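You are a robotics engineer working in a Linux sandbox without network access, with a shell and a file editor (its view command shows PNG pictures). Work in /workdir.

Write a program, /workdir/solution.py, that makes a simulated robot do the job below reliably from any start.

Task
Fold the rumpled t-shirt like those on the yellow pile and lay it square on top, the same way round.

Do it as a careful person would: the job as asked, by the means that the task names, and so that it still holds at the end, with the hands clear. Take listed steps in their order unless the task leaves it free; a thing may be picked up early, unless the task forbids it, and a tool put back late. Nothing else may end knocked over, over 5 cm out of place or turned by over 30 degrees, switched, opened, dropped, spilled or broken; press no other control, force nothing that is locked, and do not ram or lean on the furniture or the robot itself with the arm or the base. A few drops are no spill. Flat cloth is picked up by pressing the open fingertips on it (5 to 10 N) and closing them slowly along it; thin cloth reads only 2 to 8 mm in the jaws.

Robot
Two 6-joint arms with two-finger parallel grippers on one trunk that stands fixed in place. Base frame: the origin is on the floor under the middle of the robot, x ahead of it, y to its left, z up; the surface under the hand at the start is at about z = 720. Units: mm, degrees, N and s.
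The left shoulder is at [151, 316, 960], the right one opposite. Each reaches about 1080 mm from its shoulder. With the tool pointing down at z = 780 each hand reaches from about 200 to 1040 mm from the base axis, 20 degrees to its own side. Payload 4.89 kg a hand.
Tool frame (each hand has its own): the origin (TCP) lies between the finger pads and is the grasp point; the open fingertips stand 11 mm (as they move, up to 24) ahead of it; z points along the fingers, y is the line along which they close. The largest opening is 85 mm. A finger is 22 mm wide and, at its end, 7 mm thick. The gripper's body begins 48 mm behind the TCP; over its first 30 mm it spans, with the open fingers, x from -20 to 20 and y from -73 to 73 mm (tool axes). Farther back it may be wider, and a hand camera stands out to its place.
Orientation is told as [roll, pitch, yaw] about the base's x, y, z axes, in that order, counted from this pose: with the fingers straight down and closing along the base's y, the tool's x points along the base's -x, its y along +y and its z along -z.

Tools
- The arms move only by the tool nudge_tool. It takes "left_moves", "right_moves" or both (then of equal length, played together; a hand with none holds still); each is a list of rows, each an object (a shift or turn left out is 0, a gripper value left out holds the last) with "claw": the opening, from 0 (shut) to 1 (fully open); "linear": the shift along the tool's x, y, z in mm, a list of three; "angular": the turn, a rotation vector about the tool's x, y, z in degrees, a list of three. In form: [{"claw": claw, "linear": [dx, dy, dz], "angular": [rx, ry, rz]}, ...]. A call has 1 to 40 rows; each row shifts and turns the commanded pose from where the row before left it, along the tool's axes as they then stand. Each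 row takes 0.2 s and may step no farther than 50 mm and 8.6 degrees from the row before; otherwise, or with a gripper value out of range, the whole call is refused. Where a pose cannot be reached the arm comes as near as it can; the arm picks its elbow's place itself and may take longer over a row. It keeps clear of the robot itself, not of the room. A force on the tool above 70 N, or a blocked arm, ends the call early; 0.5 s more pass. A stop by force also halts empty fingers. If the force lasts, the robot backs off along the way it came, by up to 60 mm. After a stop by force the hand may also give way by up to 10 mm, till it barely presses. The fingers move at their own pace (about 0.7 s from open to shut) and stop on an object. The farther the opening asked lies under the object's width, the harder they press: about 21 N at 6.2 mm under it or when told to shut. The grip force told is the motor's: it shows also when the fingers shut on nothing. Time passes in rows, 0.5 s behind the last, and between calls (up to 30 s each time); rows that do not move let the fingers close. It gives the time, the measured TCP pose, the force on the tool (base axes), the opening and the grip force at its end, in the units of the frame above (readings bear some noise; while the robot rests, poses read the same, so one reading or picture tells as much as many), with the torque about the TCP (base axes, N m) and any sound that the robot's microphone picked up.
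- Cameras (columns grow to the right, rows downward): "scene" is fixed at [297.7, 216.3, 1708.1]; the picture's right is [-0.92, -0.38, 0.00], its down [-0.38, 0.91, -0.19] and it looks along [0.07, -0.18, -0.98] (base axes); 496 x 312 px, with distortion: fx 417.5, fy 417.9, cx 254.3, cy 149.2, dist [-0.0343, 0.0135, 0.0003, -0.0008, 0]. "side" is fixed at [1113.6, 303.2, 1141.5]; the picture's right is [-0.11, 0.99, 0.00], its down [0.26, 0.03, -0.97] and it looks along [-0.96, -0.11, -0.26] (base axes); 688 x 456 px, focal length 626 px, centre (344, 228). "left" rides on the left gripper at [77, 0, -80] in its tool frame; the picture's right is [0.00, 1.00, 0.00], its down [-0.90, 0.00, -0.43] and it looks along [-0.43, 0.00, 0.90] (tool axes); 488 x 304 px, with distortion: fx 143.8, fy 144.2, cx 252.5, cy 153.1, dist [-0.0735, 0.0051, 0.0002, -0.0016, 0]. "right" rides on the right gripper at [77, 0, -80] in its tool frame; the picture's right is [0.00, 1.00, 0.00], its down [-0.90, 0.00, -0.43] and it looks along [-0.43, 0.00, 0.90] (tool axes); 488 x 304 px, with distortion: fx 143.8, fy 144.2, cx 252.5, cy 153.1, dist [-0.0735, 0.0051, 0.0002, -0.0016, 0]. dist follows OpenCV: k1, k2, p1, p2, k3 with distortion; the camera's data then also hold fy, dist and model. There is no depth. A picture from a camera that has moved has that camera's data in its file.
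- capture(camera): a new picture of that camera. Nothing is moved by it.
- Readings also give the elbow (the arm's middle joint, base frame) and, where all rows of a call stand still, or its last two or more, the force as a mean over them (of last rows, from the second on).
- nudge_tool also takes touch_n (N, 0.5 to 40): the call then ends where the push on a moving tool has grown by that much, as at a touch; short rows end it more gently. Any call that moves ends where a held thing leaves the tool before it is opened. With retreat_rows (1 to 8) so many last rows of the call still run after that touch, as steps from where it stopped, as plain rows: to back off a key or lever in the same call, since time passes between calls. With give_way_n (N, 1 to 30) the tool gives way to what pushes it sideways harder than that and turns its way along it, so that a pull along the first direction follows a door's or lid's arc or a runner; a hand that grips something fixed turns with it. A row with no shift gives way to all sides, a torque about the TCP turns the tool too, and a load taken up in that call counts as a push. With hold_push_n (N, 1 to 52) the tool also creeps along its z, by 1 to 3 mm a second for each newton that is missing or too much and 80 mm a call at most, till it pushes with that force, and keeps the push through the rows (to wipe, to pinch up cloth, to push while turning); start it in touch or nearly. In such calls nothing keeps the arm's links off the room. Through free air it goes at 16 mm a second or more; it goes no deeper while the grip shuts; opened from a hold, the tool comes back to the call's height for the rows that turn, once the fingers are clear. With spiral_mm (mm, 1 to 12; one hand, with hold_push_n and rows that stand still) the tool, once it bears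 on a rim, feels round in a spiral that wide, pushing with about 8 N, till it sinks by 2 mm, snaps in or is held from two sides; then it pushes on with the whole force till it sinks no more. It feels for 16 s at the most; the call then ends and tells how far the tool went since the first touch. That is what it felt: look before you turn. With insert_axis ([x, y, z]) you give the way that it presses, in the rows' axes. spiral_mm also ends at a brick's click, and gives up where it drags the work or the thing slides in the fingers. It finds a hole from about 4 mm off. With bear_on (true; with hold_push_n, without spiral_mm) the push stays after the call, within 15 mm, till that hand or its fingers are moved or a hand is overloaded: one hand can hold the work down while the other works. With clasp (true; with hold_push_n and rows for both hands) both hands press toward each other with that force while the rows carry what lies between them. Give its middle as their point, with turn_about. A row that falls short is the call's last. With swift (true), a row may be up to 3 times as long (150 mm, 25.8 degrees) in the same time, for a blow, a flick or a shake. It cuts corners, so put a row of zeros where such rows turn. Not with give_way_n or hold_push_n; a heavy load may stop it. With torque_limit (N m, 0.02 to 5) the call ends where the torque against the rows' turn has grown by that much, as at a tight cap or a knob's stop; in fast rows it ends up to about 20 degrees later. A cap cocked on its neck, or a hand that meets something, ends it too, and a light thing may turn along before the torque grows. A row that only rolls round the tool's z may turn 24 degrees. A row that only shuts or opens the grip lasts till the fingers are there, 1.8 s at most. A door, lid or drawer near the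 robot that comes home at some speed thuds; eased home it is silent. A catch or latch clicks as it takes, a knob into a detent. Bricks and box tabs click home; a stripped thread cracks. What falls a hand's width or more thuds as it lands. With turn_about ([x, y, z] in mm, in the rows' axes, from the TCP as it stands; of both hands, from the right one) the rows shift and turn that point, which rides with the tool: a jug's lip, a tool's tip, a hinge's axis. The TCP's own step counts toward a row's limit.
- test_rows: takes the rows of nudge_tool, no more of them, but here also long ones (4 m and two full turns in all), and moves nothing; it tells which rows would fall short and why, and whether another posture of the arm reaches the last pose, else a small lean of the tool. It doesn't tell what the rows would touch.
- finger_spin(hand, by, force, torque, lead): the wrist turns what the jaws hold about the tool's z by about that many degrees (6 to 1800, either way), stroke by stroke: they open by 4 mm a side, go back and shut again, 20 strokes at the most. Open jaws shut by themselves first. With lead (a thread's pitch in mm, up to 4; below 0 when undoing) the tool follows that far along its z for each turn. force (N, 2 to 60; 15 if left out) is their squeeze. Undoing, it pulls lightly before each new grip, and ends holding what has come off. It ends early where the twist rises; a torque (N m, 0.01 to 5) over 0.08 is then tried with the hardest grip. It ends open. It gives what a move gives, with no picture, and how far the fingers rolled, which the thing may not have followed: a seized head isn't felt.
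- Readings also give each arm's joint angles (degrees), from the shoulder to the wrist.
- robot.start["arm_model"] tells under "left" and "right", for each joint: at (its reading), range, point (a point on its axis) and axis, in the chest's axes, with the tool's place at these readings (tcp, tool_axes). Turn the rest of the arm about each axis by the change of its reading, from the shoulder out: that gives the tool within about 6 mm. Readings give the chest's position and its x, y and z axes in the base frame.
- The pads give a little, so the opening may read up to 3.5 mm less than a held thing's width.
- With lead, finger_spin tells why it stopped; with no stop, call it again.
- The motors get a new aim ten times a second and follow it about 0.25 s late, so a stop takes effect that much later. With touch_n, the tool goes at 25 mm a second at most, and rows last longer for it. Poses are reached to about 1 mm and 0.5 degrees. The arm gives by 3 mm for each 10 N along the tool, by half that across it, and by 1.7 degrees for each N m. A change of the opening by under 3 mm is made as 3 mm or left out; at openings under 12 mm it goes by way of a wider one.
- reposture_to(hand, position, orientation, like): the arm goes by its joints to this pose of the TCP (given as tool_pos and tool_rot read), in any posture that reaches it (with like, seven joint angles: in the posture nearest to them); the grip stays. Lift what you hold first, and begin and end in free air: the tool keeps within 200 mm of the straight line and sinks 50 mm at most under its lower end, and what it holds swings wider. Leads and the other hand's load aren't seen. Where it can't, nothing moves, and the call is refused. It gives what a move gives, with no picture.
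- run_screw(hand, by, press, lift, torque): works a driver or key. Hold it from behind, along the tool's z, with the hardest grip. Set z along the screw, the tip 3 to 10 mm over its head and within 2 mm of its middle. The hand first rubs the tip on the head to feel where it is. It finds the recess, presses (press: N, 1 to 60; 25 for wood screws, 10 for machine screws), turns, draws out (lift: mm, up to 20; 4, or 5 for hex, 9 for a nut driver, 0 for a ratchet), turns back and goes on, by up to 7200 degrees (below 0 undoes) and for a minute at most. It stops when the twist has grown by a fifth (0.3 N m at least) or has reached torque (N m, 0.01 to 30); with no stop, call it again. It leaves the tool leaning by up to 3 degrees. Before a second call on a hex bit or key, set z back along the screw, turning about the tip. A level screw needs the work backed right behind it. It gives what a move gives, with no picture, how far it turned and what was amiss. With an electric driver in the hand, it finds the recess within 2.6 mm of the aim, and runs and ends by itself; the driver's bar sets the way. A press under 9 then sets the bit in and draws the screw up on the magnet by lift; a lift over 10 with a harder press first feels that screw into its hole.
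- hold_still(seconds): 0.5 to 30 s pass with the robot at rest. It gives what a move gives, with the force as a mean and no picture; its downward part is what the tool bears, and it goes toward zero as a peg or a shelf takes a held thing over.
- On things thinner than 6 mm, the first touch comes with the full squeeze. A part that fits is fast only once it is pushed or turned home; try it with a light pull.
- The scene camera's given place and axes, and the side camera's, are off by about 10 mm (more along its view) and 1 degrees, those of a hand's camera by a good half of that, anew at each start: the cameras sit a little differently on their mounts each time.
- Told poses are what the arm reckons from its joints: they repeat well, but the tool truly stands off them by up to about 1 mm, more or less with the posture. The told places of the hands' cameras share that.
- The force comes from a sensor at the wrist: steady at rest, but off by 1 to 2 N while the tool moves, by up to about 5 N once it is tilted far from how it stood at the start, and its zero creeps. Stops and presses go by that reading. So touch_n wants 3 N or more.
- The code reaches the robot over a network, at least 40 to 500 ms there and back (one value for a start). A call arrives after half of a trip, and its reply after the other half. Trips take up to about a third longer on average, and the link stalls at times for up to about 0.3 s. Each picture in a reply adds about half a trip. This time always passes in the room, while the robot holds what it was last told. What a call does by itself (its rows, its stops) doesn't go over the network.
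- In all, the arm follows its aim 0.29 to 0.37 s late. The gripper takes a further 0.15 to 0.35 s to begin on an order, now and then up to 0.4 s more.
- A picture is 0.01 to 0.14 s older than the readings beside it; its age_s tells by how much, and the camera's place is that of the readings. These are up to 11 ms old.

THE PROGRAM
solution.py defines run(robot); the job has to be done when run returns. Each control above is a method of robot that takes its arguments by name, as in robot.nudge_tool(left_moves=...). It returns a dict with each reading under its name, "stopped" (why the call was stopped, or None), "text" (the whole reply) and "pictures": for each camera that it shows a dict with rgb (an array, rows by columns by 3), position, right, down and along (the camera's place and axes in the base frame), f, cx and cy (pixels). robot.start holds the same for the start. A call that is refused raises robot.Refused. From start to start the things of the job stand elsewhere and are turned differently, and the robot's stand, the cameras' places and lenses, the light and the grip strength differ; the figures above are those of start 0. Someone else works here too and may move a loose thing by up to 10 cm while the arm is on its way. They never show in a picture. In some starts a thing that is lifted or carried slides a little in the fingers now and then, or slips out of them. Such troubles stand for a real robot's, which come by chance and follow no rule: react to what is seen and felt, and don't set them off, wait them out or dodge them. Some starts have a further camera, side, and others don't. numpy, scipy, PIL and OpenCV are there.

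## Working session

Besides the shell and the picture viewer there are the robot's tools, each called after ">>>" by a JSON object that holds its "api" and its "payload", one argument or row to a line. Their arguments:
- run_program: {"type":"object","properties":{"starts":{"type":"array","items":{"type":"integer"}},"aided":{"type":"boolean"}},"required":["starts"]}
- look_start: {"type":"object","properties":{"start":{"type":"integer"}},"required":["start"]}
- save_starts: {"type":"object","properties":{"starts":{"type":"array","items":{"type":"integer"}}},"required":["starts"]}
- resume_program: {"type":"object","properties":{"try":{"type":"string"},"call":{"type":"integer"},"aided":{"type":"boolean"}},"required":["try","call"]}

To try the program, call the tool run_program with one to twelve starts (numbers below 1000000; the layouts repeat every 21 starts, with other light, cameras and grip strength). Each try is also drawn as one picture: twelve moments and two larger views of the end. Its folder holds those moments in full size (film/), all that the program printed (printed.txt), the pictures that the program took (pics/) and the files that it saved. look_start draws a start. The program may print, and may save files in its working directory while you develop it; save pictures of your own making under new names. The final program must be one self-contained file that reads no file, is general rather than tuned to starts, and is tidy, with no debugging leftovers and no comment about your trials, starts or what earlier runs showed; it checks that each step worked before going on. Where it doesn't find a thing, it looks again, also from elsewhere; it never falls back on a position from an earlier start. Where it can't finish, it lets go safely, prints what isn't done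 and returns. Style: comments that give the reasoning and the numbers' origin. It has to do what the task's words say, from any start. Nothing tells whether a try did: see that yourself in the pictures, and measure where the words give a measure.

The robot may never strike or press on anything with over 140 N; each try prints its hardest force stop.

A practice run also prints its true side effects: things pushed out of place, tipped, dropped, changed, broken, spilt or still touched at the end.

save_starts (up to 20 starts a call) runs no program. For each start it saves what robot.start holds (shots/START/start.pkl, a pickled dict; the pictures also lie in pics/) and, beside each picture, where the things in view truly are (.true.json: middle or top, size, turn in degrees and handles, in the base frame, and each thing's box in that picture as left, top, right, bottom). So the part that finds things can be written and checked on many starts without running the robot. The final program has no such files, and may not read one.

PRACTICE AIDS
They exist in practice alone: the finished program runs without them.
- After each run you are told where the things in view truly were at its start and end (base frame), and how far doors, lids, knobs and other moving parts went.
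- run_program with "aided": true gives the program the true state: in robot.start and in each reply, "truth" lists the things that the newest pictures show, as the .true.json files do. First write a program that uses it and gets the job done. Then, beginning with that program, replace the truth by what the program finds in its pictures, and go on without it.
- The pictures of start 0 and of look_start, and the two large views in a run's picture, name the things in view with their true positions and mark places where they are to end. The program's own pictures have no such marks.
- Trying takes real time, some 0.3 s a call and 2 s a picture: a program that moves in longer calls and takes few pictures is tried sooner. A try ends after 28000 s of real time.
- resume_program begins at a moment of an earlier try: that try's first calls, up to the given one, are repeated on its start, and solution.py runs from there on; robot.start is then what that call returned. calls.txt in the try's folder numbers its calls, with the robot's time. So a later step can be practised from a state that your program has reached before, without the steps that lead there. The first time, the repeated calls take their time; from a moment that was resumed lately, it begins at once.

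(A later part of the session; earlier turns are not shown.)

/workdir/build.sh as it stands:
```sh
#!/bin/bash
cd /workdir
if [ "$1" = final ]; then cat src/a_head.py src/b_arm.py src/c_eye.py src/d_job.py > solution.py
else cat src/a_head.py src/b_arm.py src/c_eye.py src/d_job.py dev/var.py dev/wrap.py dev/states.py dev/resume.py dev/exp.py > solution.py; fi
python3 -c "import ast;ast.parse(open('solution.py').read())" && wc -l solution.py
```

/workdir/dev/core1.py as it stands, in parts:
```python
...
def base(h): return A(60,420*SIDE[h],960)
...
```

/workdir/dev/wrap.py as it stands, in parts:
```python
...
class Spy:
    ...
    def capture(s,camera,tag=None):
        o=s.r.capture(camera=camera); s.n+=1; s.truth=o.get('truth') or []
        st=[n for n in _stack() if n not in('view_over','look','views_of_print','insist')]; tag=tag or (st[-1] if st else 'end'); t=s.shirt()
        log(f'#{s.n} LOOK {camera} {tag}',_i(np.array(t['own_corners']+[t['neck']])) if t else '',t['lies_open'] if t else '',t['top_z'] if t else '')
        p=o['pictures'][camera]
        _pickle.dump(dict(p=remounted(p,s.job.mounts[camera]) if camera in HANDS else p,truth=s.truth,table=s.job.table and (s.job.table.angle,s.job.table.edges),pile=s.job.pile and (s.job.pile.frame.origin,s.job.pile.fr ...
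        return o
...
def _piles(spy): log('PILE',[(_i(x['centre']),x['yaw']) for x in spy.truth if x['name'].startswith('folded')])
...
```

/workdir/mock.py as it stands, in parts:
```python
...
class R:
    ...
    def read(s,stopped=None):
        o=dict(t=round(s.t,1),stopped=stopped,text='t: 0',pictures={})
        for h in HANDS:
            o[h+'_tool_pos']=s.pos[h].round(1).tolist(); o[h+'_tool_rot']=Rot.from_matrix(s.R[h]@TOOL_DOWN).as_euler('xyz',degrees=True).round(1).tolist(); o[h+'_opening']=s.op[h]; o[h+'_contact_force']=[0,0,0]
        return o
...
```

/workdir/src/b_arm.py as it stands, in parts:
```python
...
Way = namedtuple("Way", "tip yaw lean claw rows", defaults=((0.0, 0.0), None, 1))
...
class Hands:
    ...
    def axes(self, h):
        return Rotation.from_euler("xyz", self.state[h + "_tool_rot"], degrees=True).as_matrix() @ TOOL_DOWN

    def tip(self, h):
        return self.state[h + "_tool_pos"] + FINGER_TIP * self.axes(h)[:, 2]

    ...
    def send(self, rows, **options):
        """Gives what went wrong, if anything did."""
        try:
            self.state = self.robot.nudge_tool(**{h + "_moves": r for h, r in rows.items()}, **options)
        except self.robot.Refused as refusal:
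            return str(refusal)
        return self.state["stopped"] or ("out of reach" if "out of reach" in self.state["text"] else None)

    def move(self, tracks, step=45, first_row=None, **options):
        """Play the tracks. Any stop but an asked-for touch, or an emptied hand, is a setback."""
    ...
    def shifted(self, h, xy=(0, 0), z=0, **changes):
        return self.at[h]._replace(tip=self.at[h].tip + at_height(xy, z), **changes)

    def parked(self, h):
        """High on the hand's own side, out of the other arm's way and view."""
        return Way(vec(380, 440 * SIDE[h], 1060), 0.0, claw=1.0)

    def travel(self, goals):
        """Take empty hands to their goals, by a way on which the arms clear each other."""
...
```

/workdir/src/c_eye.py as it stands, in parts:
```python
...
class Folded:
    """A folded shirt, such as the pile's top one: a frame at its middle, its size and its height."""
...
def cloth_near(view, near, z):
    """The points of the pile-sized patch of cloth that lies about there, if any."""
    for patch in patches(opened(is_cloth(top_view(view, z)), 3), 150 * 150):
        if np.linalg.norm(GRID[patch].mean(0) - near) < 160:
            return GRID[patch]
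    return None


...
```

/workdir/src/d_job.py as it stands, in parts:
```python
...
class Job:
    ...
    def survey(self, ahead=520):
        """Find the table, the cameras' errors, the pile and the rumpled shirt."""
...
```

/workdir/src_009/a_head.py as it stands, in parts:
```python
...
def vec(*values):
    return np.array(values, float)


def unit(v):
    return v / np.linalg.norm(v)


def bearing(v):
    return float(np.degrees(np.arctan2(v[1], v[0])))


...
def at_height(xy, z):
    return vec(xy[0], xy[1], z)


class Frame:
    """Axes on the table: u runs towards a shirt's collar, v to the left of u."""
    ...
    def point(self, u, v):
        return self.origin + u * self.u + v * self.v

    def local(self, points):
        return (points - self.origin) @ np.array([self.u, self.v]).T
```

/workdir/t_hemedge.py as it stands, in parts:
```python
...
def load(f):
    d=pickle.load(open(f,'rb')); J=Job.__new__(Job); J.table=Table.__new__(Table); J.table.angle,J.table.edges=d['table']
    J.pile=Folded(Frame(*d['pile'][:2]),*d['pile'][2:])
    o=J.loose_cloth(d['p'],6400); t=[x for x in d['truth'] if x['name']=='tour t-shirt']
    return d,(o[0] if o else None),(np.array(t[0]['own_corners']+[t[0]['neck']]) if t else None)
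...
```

```bash
cd /workdir && cat > dev/exp.py <<'E'

def experiment(job,spy,name): pass
def far_test(job,spy):
    hands=job.hands
    job.survey(); _piles(spy)
    p=job.pile; spot=p.frame.point(-30,45)
    force=25 if p.frame.angle>90 else 8
    out=unit(spot-hands.arms['right'].base[:2])
    w=Way(at_height(spot,p.top+8),bearing(out),claw=1.)
    hands.travel({'right':w._replace(tip=w.tip+vec(0,0,80)),'left':hands.parked('left')})
    hands.move({'right':[w]})
    hands.send({'right':[{}]*4},hold_push_n=force); hands.at['right']=hands.at['right']._replace(tip=hands.tip('right'))
    for k in range(3):
        rows=[{'linear':(hands.axes('right').T@at_height(-5*out,0)).tolist()}]*5
        hands.send({'right':rows},hold_push_n=force); spy.capture('right'); _piles(spy)
    hands.at['right']=hands.at['right']._replace(tip=hands.tip('right'))
    hands.move({'right':[hands.shifted('right',z=120)]}); spy.capture('right'); _piles(spy)
FRESH=far_test
E
./build.sh
```

```text
1550 solution.py
```

>>> {"api": "run_program", "payload": {
  "starts": [4,8],
  "aided": true
}}

```text
start 4: the program ran to its end; ended at 43 s after 27 calls; force stops 0; side effects: ts pile was pushed out of place; picture: runs/017_start4/film.png
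truly, at the start (base frame, mm): tour t-shirt middle [527.0, -144.0, 757.0], its own corners (two of the hem, then the upper outer ends) [[612.0, -136.0, 722.0], [526.0, -172.0, 722.0], [491.0, -48.0, 721.0], [599.0, -206.0, 721.0]], the middle of its top edge [428.0, -95.0, 727.0], 17% lying open
truly, at the end (base frame, mm): tour t-shirt middle [527.0, -144.0, 757.0], its own corners (two of the hem, then the upper outer ends) [[612.0, -136.0, 722.0], [526.0, -172.0, 722.0], [491.0, -48.0, 721.0], [599.0, -206.0, 721.0]], the middle of its top edge [428.0, -95.0, 727.0], 17% lying open; folded tour t-shirt middle [1014.0, -92.0, 772.0], turned -8.0 degrees; folded tour t-shirt middle [1019.0, -95.0, 751.0], turned -7.0 degrees; folded tour t-shirt middle [1028.0, -89.0, 730.0], turned -10.0 degrees

start 8: the program ran to its end; ended at 43 s after 27 calls; force stops 0; side effects: ts pile was pushed out of place; picture: runs/017_start8/film.png
truly, at the start (base frame, mm): tour t-shirt middle [467.0, -234.0, 757.0], its own corners (two of the hem, then the upper outer ends) [[548.0, -261.0, 722.0], [455.0, -259.0, 722.0], [472.0, -132.0, 721.0], [508.0, -319.0, 721.0]], the middle of its top edge [396.0, -149.0, 727.0], 17% lying open
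truly, at the end (base frame, mm): tour t-shirt middle [467.0, -234.0, 757.0], its own corners (two of the hem, then the upper outer ends) [[548.0, -261.0, 722.0], [455.0, -259.0, 722.0], [472.0, -132.0, 721.0], [508.0, -319.0, 721.0]], the middle of its top edge [396.0, -149.0, 727.0], 17% lying open; folded tour t-shirt middle [927.0, -112.0, 772.0], turned 14.0 degrees; folded tour t-shirt middle [922.0, -113.0, 751.0], turned 15.0 degrees; folded tour t-shirt middle [926.0, -105.0, 730.0], turned 13.0 degrees
```

```bash
cd /workdir && for s in 4 8; do tail -n +21 runs/017_start$s/log.txt | grep -v LOOK | cut -c1-200; done
```

```text
#17 far_test.travel.move[21] t=33.4 w=28  l:[380,440,1084][0,0,0] o85.3 F[0,0,0] r:[1016,-104,883][0,-28,18] o85.3 F[-2,1,0]
#18 far_test.move[2] t=34.5 w=29  r:[1017,-102,804][0,-24,18] o85.3 F[-1,1,0]
#19 far_test[4] t=36.2 w=31  r:[1023,-100,794][0,-24,18] o85.3 F[-4,0,4]
#20 far_test[5] t=37.9 w=35  r:[1004,-106,791][0,-24,18] o85.5 F[5,3,10]
PILE [('[1058,-78,769]', -8.0), ('[1063,-81,751]', -7.0), ('[1072,-75,730]', -10.0)]
#22 far_test[5] t=39.7 w=39  r:[983,-113,790][0,-25,18] o85.5 F[8,4,15]
PILE [('[1037,-85,769]', -8.0), ('[1042,-87,751]', -7.0), ('[1051,-82,730]', -10.0)]
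#24 far_test[5] t=41.6 w=43  r:[960,-120,790][0,-25,18] o85.5 F[7,4,17]
PILE [('[1014,-92,769]', -8.0), ('[1019,-95,751]', -7.0), ('[1028,-89,730]', -10.0)]
#26 far_test.move[3] t=43.2 w=45  r:[962,-121,900][0,-16,18] o85.3 F[0,0,0]
PILE [('[1014,-92,772]', -8.0), ('[1019,-95,751]', -7.0), ('[1028,-89,730]', -10.0)]
#17 far_test.travel.move[21] t=33.0 w=31  l:[381,440,1085][0,0,0] o85.3 F[0,0,0] r:[956,-134,880][0,-10,18] o85.3 F[0,0,0]
#18 far_test.move[2] t=34.1 w=32  r:[956,-133,800][0,-6,18] o85.3 F[0,1,0]
#19 far_test[4] t=35.6 w=34  r:[957,-132,789][0,-6,18] o85.7 F[-4,0,16]
#20 far_test[5] t=37.3 w=37  r:[940,-137,788][0,-7,18] o86.0 F[12,4,26]
PILE [('[975,-96,768]', 14.0), ('[970,-96,751]', 15.0), ('[974,-89,730]', 13.0)]
#22 far_test[5] t=39.2 w=41  r:[918,-145,788][0,-7,18] o86.0 F[14,4,27]
PILE [('[952,-104,768]', 14.0), ('[947,-104,751]', 15.0), ('[951,-96,730]', 13.0)]
#24 far_test[5] t=41.0 w=45  r:[893,-153,788][0,-7,18] o86.0 F[14,5,27]
PILE [('[928,-112,768]', 14.0), ('[923,-112,751]', 15.0), ('[927,-104,730]', 13.0)]
#26 far_test.move[3] t=42.6 w=47  r:[892,-154,890][0,1,18] o85.3 F[0,0,0]
PILE [('[927,-112,772]', 14.0), ('[922,-113,751]', 15.0), ('[926,-105,730]', 13.0)]
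```

```bash
cd /workdir && cp -r src src_016 && python3 - <<'E'
import pickle,numpy as np
for s in(4,8,25,29,46,50,0,1,2,3):
    st=pickle.load(open(f'shots/{s}/start.pkl','rb')); print(s,st['left_tool_pos'],st['right_tool_pos'])
import glob
exec(''.join(open('src/'+f).read() for f in('a_head.py','b_arm.py','c_eye.py')))
for d in sorted(glob.glob('runs/016_*'))+sorted(glob.glob('runs/009_*')):
    fs=sorted(glob.glob(d+'/look_*fault_on_pile*'))
    if not fs: continue
    D=pickle.load(open(fs[1],'rb')); P=Folded(Frame(*D['pile'][:2]),*D['pile'][2:]); pts=cloth_near(D['p'],P.frame.origin,P.top+14)
    u,v=P.frame.local(pts).T; k=lambda a:np.sort(a)[-10]
    t=[x for x in D['truth'] if x['name']=='tour t-shirt'][0]
    print(d,'collar,foot,left,right',np.round([k(u)-P.length/2,k(-u)-P.length/2,k(v)-P.width/2,k(-v)-P.width/2]),'width',round(k(v)+k(-v)),round(P.width),'true mid',P.frame.local(vec(*t['centre'][:2])).round(),'neck',P.frame.local(vec(*t['neck'][:2])).round())
E
```

```text
4 [560.7, 10.9, 1076.0] [410.3, -456.5, 1013.6]
8 [559.6, 28.7, 1058.9] [588.8, -466.9, 1037.3]
25 [560.2, -10.9, 1076.9] [563.6, -496.0, 1054.4]
29 [557.8, 52.1, 1028.3] [579.9, -560.8, 1077.3]
46 [560.4, -9.4, 1070.0] [471.1, -382.9, 995.2]
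50 [560.0, 22.0, 1047.4] [568.9, -489.6, 989.3]
0 [356.9, 501.5, 1025.5] [560.1, 12.6, 1075.5]
1 [363.8, 537.9, 1090.4] [471.8, 50.4, 1075.0]
2 [433.3, 512.4, 1050.9] [560.1, 1.0, 1088.7]
3 [462.7, 491.8, 1054.0] [468.9, 68.7, 1089.8]
runs/016_start104 collar,foot,left,right [26.  4. 12. -1.] width 213 202 true mid [-1.  0.] neck [134.  -2.]
runs/016_start84 collar,foot,left,right [ 1. 30. 12.  8.] width 234 214 true mid [-25.   3.] neck [103.  12.]
runs/016_start85 collar,foot,left,right [21.  3. 23.  6.] width 239 210 true mid [3. 7.] neck [135.  37.]
runs/016_start86 collar,foot,left,right [18.  1.  7.  1.] width 219 210 true mid [-0.  1.] neck [131.   6.]
runs/016_start89 collar,foot,left,right [ 8. 10. -1. 11.] width 222 212 true mid [-9. -6.] neck [113. -16.]
runs/016_start91 collar,foot,left,right [14.  2. 10. 10.] width 230 210 true mid [1. 0.] neck [129.   3.]
runs/016_start93 collar,foot,left,right [18.  9. 10.  9.] width 231 212 true mid [-8. -2.] neck [125.  -2.]
runs/016_start97 collar,foot,left,right [19. -1.  1.  7.] width 220 213 true mid [ 1. -2.] neck [130.  -2.]
runs/016_start98 collar,foot,left,right [13. -4. 12.  9.] width 233 212 true mid [13.  2.] neck [130.  15.]
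runs/009_start63 collar,foot,left,right [-1. 20. 26.  7.] width 239 206 true mid [-12.   8.] neck [109. -20.]
runs/009_start69 collar,foot,left,right [-0. 18.  5.  9.] width 227 213 true mid [-15.  -7.] neck [109. -17.]
runs/009_start73 collar,foot,left,right [10. 10. 31. 27.] width 270 213 true mid [2. 1.] neck [121. -12.]
runs/009_start74 collar,foot,left,right [14. 11. 11. 12.] width 234 211 true mid [-8. -5.] neck [119. -29.]
runs/009_start76 collar,foot,left,right [ 5. 17. 13. 17.] width 239 209 true mid [-8. -4.] neck [116. -38.]
runs/009_start79 collar,foot,left,right [15. 18. 13. 29.] width 247 205 true mid [-3. -9.] neck [128. -35.]
runs/009_start80 collar,foot,left,right [ 2. 21. 16. 10.] width 237 211 true mid [-13.   2.] neck [104. -34.]
runs/009_start81 collar,foot,left,right [12.  9. 23. 18.] width 254 212 true mid [-0. -6.] neck [122. -56.]
```

```bash
cd /workdir; ls; wc -l src/*; cat build.sh; cat src/a_head.py src/b_arm.py
```

```text
build.sh
dev
hmap.py
lastlooks.py
lib0.py
log.txt
mkset.py
mkstate.py
mock.py
mockall.sh
mont.py
pics
pinchstat.py
runs
shots
show.py
solution.py
src
src_008
src_009
src_016
start0
sumlog.py
t_cal.py
t_cls.py
t_face.py
t_far.py
t_hemedge.py
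t_pile.py
t_rope.py
t_side.py
t_splay.py
tmp
v.py
   84 src/a_head.py
  330 src/b_arm.py
  421 src/c_eye.py
  573 src/d_job.py
 1408 total
#!/bin/bash
cd /workdir
if [ "$1" = final ]; then cat src/a_head.py src/b_arm.py src/c_eye.py src/d_job.py > solution.py
else cat src/a_head.py src/b_arm.py src/c_eye.py src/d_job.py dev/var.py dev/wrap.py dev/states.py dev/resume.py dev/exp.py > solution.py; fi
python3 -c "import ast;ast.parse(open('solution.py').read())" && wc -l solution.py
"""Fold a rumpled t-shirt like those on the pile and lay it square on top.

Lengths are in mm and angles in degrees, in the robot's base frame.
"""
import itertools
from collections import namedtuple
from contextlib import suppress

import cv2
import numpy as np
from scipy import ndimage
from scipy.optimize import least_squares
from scipy.spatial.transform import Rotation

HANDS = ("left", "right")
SIDE = {"left": 1, "right": -1}
OTHER = {"left": "right", "right": "left"}
TABLE_Z = 720.0            # given; every pinch feels for the true height itself
CLOTH_Z = TABLE_Z + 2      # the outline of two flat layers

# The shirt lying flat, as measured in top views. They serve to recognise it;
# the folds themselves are laid out from what is measured of it and of the pile.
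BODY_WIDTH = 345
BODY_LENGTH = 480
SLEEVE_SPAN = 515
DIAGONAL = 575             # from a hem corner to the opposite sleeve's tip


class Setback(Exception):
    """A step did not work; the shirt has to be put down and looked at anew."""


class Miss(Setback):
    """A pinch took no cloth; the shirt still lies as it did."""


class Lost(Setback):
    """No loose shirt lies on the table."""


# ---------------------------------------------------------------- geometry

def vec(*values):
    return np.array(values, float)


def unit(v):
    return v / np.linalg.norm(v)


def bearing(v):
    return float(np.degrees(np.arctan2(v[1], v[0])))


def toward(angle):
    return vec(np.cos(np.radians(angle)), np.sin(np.radians(angle)))


def leftward(v):
    return vec(-v[1], v[0])


def wrap(angle):
    return (angle + 180) % 360 - 180


def at_height(xy, z):
    return vec(xy[0], xy[1], z)


class Frame:
    """Axes on the table: u runs towards a shirt's collar, v to the left of u."""

    def __init__(self, origin, angle):
        self.origin, self.angle = np.array(origin, float), angle
        self.u = toward(angle)
        self.v = leftward(self.u)

    def point(self, u, v):
        return self.origin + u * self.u + v * self.v

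    def local(self, points):
        return (points - self.origin) @ np.array([self.u, self.v]).T


# ---------------------------------------------------------------- the arms

FINGER_TIP = 24            # shut fingertips stand this far ahead of the TCP
TOOL_DOWN = np.diag([-1.0, 1.0, -1.0])
SAFE_MARGIN = 28           # the robot keeps its arms up to 25 mm farther apart than Arm's radii do

# A hand's waypoint: where the fingertips are, the yaw (0: closing along y, camera
# towards the robot), the lean as a rotation vector about level axes, the opening
# (None keeps it) and the least number of rows to get there.
Way = namedtuple("Way", "tip yaw lean claw rows", defaults=((0.0, 0.0), None, 1))


def lean_to(direction, angle):
    """The lean that swings the fingertips towards a level direction."""
    return -leftward(direction) * angle


def cross(a, b):
    return vec(a[1] * b[2] - a[2] * b[1], a[2] * b[0] - a[0] * b[2], a[0] * b[1] - a[1] * b[0])


def segment_gaps(a, b):
    """Least distances between all segments of a and all of b (each n x 2 x 3)."""
    p, d1 = a[:, None, 0], (a[:, 1] - a[:, 0])[:, None]
    q, d2 = b[None, :, 0], (b[:, 1] - b[:, 0])[None]
    r = p - q
    aa, ee, bb = (d1 * d1).sum(-1), (d2 * d2).sum(-1), (d1 * d2).sum(-1)
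    cc, ff = (d1 * r).sum(-1), (d2 * r).sum(-1)
    s = np.clip((bb * ff - cc * ee) / np.maximum(aa * ee - bb * bb, 1e-6), 0, 1)
    t = np.clip((bb * s + ff) / ee, 0, 1)
    s = np.clip((bb * t - cc) / aa, 0, 1)
    return np.linalg.norm(r + s[..., None] * d1 - t[..., None] * d2, axis=-1)


class Arm:
    """Closed-form posture of one arm (elbow up), to choose grips that both arms can make."""

    # Link lengths, from the joint points in robot.start["arm_model"].
    UPPER, FORE, OFFSET, WRIST, HAND = 425.0, 392.0, 134.0, 100.0, 242.0 + FINGER_TIP
    # Radii of the links listed in links(), judged from pictures of the arms.
    RADII = vec(62, 58, 46, 44, 44, 42, 22, 26)

    def __init__(self, start, hand):
        self.side = SIDE[hand]
        self.base = vec(*start["arm_model"][hand]["point"][0]) + start["chest position"]

    def heading(self, point):
        """Direction of the arm's plane when its last wrist joint is over this point."""
        d = point[:2] - self.base[:2]
        return bearing(d) + self.side * np.degrees(np.arcsin(min(1, self.OFFSET / np.linalg.norm(d))))

    def wrist(self, tip, axis):
        """The last wrist joint, the one before it, and the normal of the arm's plane."""
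        outer = tip - self.HAND * axis
        normal = at_height(-self.side * leftward(toward(self.heading(outer))), 0)
        return outer, outer - self.WRIST * self.side * unit(cross(normal, axis)), normal

    def slack(self, tip, axis):
        """How far the arm is from being fully stretched."""
        _, inner, normal = self.wrist(tip, axis)
        return self.UPPER + self.FORE - np.linalg.norm(inner - self.OFFSET * normal - self.base)

    def room(self, tip, axis):
        """How far the wrist is from being too near the shoulder, which the robot refuses at 197 mm."""
        outer, inner, _ = self.wrist(tip, axis)
        return min(np.linalg.norm(inner - self.base) - 200, np.linalg.norm((outer - self.base)[:2]) - 170)

    def orientation(self, way):
        """The tool's axes at a waypoint; too far or too near for an upright tool, it leans."""
        axes = (Rotation.from_rotvec(at_height(way.lean, 0), degrees=True)
                * Rotation.from_euler("z", way.yaw, degrees=True)).as_matrix() @ TOOL_DOWN
        outward = way.tip[:2] - self.base[:2]
        direction = unit(outward) * (1 if np.linalg.norm(outward) > 450 else -1)
        # A nearly straight elbow is slow, so leave more slack up in the air.
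        wanted = np.interp(way.tip[2], [800, 900], [6, 22])
        leant = axes
        for angle in range(2, 72, 2):
            if self.slack(way.tip, leant[:, 2]) >= wanted and self.room(way.tip, leant[:, 2]) >= 25:
                break
            leant = Rotation.from_rotvec(at_height(lean_to(direction, angle), 0), degrees=True).as_matrix() @ axes
        return leant

    def links(self, way):
        """The links as segments, and the least margin to any limit of this arm."""
        axes = self.orientation(way)
        x, y, z = axes.T
        outer, inner, normal = self.wrist(way.tip, z)
        end = inner - self.OFFSET * normal
        chord = end - self.base
        length = np.linalg.norm(chord)
        along = (length ** 2 + self.UPPER ** 2 - self.FORE ** 2) / (2 * length)
        rise = np.sqrt(max(self.UPPER ** 2 - along ** 2, 0))
        elbow = self.base + unit(chord) * along + self.side * cross(normal, unit(chord)) * rise
        shift = self.OFFSET * normal
        tcp = way.tip - FINGER_TIP * z
        segments = np.array([
            (self.base, self.base + shift), (self.base + shift, elbow + shift), (elbow, end),
            (end, inner), (inner, outer), (outer, tcp - 75 * z),
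            (tcp - 45 * z - 45 * y, tcp - 45 * z + 45 * y), (tcp - 110 * z, tcp - 85 * z + 80 * x)])
        # The last joint ends at 175 degrees either way; the yaw tells which turn it is on.
        reference = unit(outer - inner)
        spin = np.degrees(np.arctan2(cross(-x, reference) @ z, -x @ reference))
        upright = way.yaw - self.heading(outer)
        spin = upright + wrap(spin - upright)
        return segments, min(3 * (170 - abs(spin)), 2 * self.room(way.tip, z), 10 * self.slack(way.tip, z))


def blend(a, b, t):
    return Way(a.tip + (b.tip - a.tip) * t, a.yaw + (b.yaw - a.yaw) * t,
               vec(*a.lean) + (vec(*b.lean) - a.lean) * t, b.claw)


class Hands:
    """Moves both hands along waypoints and keeps the newest readings."""

    def __init__(self, robot):
        self.robot, self.state = robot, robot.start
        self.arms = {h: Arm(robot.start, h) for h in HANDS}
        self.held = set()
        self.at = {}
        for h in HANDS:
            self.adopt(h)

    def axes(self, h):
        return Rotation.from_euler("xyz", self.state[h + "_tool_rot"], degrees=True).as_matrix() @ TOOL_DOWN

    def tip(self, h):
        return self.state[h + "_tool_pos"] + FINGER_TIP * self.axes(h)[:, 2]

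    def adopt(self, h):
        """Take the measured place and yaw as the hand's waypoint, as after a stop."""
        axes, heading = self.axes(h), self.arms[h].heading(self.tip(h))
        upright = Rotation.align_vectors([[0, 0, -1]], [axes[:, 2]])[0].apply(axes[:, 0])
        self.at[h] = Way(self.tip(h), heading + wrap(bearing(-upright) - heading))

    def margin(self, tracks, spacing=120):
        """Least margin to joint limits and between the arms; a hand with no track stays."""
        count = max(map(len, tracks.values()))
        full = {h: list(tracks.get(h, [self.at[h]])) for h in HANDS}
        for track in full.values():
            track += track[-1:] * (count - len(track))
        least = np.inf
        for i in range(count):
            legs = {h: (full[h][max(i - 1, 0)], full[h][i]) for h in HANDS}
            steps = 1 + int(max(max(np.linalg.norm(b.tip - a.tip), 2 * abs(b.yaw - a.yaw))
                                for a, b in legs.values()) / spacing)
            for step in range(1, steps + 1):
                (one, m1), (two, m2) = (self.arms[h].links(blend(*legs[h], step / steps)) for h in HANDS)
                gaps = segment_gaps(one, two) - Arm.RADII[:, None] - Arm.RADII[None]
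                least = min(least, m1, m2, gaps.min())
        return least

    def rows(self, tracks, step):
        """Cut waypoints into rows; the hands reach their waypoints together."""
        rows = {h: [] for h in tracks}
        now = {h: (self.at[h]._replace(tip=self.tip(h)), self.axes(h)) for h in tracks}
        for i in range(max(map(len, tracks.values()))):
            goals = {h: track[min(i, len(track) - 1)] for h, track in tracks.items()}
            count = 1
            for h, goal in goals.items():
                way, axes = now[h]
                turn = Rotation.from_matrix(axes.T @ self.arms[h].orientation(goal)).magnitude()
                count = max(count, goal.rows, np.ceil(np.linalg.norm(goal.tip - way.tip) / step),
                            np.ceil(max(np.degrees(turn), abs(goal.yaw - way.yaw)) / 8))
            for h, goal in goals.items():
                way, axes = now[h]
                for j in range(1, int(count) + 1):
                    aim = self.arms[h].orientation(blend(way, goal, j / count))
                    turn = Rotation.from_matrix(axes.T @ aim).as_rotvec(degrees=True)
                    turn *= min(1, 8.5 / max(np.linalg.norm(turn), 1e-9))
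                    turned = axes @ Rotation.from_rotvec(turn, degrees=True).as_matrix()
                    shift = (goal.tip - way.tip) / count - FINGER_TIP * (turned[:, 2] - axes[:, 2])
                    row = {"linear": (axes.T @ shift).tolist(), "angular": turn.tolist()}
                    if goal.claw is not None:
                        row["claw"] = float(goal.claw)
                    rows[h].append(row)
                    axes = turned
                now[h] = goal, axes
        return rows

    def send(self, rows, **options):
        """Gives what went wrong, if anything did."""
        try:
            self.state = self.robot.nudge_tool(**{h + "_moves": r for h, r in rows.items()}, **options)
        except self.robot.Refused as refusal:
            return str(refusal)
        return self.state["stopped"] or ("out of reach" if "out of reach" in self.state["text"] else None)

    def move(self, tracks, step=45, first_row=None, **options):
        """Play the tracks. Any stop but an asked-for touch, or an emptied hand, is a setback."""
        rows = {h: [first_row] * bool(first_row) + r for h, r in self.rows(tracks, step).items()}
        total, trouble = len(next(iter(rows.values()))), None
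        for first in range(0, total, 40):
            trouble = self.send({h: r[first:first + 40] for h, r in rows.items()}, **options)
            if trouble:
                break
        if trouble and not ("touch_n" in options and "as much as was asked" in trouble):
            for h in tracks:
                self.adopt(h)
            raise Setback(trouble)
        for h, track in tracks.items():
            self.at[h] = track[-1]._replace(tip=self.tip(h) if trouble else track[-1].tip, claw=None, rows=1)
        if not all(map(self.has_cloth, self.held)):
            raise Setback("the cloth has left a hand")
        return bool(trouble)

    def has_cloth(self, h):
        # One layer reads 0.8 mm, empty jaws 0.
        return self.state[h + "_opening"] > 0.5

    def shifted(self, h, xy=(0, 0), z=0, **changes):
        return self.at[h]._replace(tip=self.at[h].tip + at_height(xy, z), **changes)

    def parked(self, h):
        """High on the hand's own side, out of the other arm's way and view."""
        return Way(vec(380, 440 * SIDE[h], 1060), 0.0, claw=1.0)

    def travel(self, goals):
        """Take empty hands to their goals, by a way on which the arms clear each other."""
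        moving = list(goals)
        raised = {h: self.shifted(h, z=max(0, min(900, goals[h].tip[2]) - self.at[h].tip[2])) for h in moving}
        routes = [{h: [goals[h]] for h in moving}]
        for first in moving if len(moving) == 2 else []:
            second = OTHER[first]
            routes.append({first: [goals[first]] * 2, second: [raised[second], goals[second]]})
            routes.append({first: [raised[first], goals[first], goals[first]],
                           second: [self.parked(second), self.parked(second), goals[second]]})
        routes.append({h: [self.parked(h), goals[h]] for h in moving})
        best, best_margin = None, -np.inf
        ends = min(self.margin({h: [goals[h]] for h in moving}), self.margin({h: [raised[h]] for h in moving}))
        for route in routes:
            margin = self.margin({h: [raised[h]] + route[h] for h in moving}, spacing=60)
            if margin > best_margin:
                best, best_margin = route, margin
            if margin >= min(SAFE_MARGIN + 10, ends - 2):
                break
        rise = any(raised[h].tip[2] > self.at[h].tip[2] + 20 for h in moving)
        self.move({h: [raised[h]] * rise + best[h] for h in moving})

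    def assign(self, choices):
        """Of several sets of strokes, the best set with a hand for each stroke, and its margin.

        A stroke is a list of waypoints that begins with a pinch. Half a turn of the
        tool gives the same pinch, which keeps the cameras and the last joints clear.
        """
        best, best_score, best_margin = None, -np.inf, -np.inf
        ample = SAFE_MARGIN + 20
        for rank, strokes in enumerate(choices):
            for hands in itertools.permutations(HANDS, len(strokes)):
                options = [self.turnings(h, stroke) for h, stroke in zip(hands, strokes)]
                for picked in itertools.product(*options):
                    cost = 3 * rank + sum(c for _, c in picked)
                    if ample - cost <= best_score:
                        continue
                    tracks = {h: [self.at[h] if h in self.held else self.parked(h)] for h in HANDS}
                    tracks.update({h: track for h, (track, _) in zip(hands, picked)})
                    margin = self.margin(tracks)
                    score = min(margin, ample) - cost
                    if score > best_score:
                        best, best_score, best_margin = {h: tracks[h] for h in hands}, score, margin
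        return best, best_margin

    def turnings(self, h, stroke):
        """The stroke in each half turn that the last joint allows, with a cost for awkwardness."""
        arm, found = self.arms[h], []
        spins = np.array([way.yaw - arm.heading(way.tip) for way in stroke])
        # A pinch needs both fingertips on the cloth, so the tool should not have to lean for it.
        lean = np.degrees(np.arccos(min(1, -arm.orientation(stroke[0]._replace(lean=(0, 0)))[2, 2])))
        for offset in range(-360, 361, 180):
            if h not in self.held and abs(spins + offset).max() < 168:
                cost = 1.5 * lean + 0.03 * abs(spins[0] + offset) + 0.01 * np.linalg.norm(stroke[0].tip - arm.base)
                found.append(([way._replace(yaw=way.yaw + offset) for way in stroke], cost))
        return found

    def pinch(self, spots, width):
        """Press the part-open fingertips on the cloth at each hand's waypoint and shut them slowly."""
        claw = width / 85
        self.travel({h: way._replace(tip=way.tip + vec(0, 0, 100), claw=claw) for h, way in spots.items()})
        self.move({h: [way] for h, way in spots.items()})
        # Steps of about 7 mm; 7 N is the middle of the push that picks up flat cloth.
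        rows = [{}] * 2 + [{"claw": float(c)} for c in np.linspace(claw, 0, round(width / 7) + 1)[1:]]
        trouble = self.send({h: rows for h in spots}, hold_push_n=7)
        for h in spots:
            self.at[h] = self.at[h]._replace(tip=self.tip(h))
        if trouble or not all(map(self.has_cloth, spots)):
            self.release(spots, width=width)
            raise Setback(trouble) if trouble else Miss("a pinch took no cloth")
        self.held |= set(spots)

    def let_go(self, tracks, width=24):
        """Open, in a row of its own so that the fingers are there in time, and play the tracks."""
        self.held -= set(tracks)
        self.move(tracks, first_row={"claw": width / 85})

    def release(self, hands, onward=(0, 0), width=24, rise=70):
        """Open and rise. Going onward first, the trailing finger brushes the pinched edge flat."""
        self.let_go({h: [self.shifted(h, onward, rows=3)] * any(onward) + [self.shifted(h, onward, rise)]
                     for h in hands}, width)

    def back_off(self):
        """Lift the hands a little, each in the direction that leaves the arms most room."""
        shifts = [(0, 0)] + [50 * toward(angle) for angle in range(0, 360, 60)]
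        choices = [{h: [self.shifted(h, shift, 50)] for h, shift in zip(HANDS, pair)}
                   for pair in itertools.product(shifts, repeat=2)]
        self.move(max(choices, key=lambda tracks: min(self.margin(tracks), 2 * SAFE_MARGIN)))

    def spaced(self, span):
        """Waypoints that put the hands this far apart about their present middle."""
        gap = self.at["left"].tip - self.at["right"].tip
        shift = unit(gap) * (span - np.linalg.norm(gap)) / 2
        return {h: [self.at[h]._replace(tip=self.at[h].tip + SIDE[h] * shift)] for h in HANDS}

    def span(self):
        return np.linalg.norm(self.tip("left") - self.tip("right"))

    def tauten(self, limit):
        """Part the hands up to a limit, ease off if the cloth pulls, and give the span reached.

        3 N is the least that the wrist feels; a pinch slips at about 15 N.
        """
        pulled = self.move(self.spaced(limit), touch_n=3)
        span = self.span()
        if pulled:
            self.move(self.spaced(span - 12))
        return span

    def capture(self, camera):
        return self.robot.capture(camera=camera)["pictures"][camera]
```

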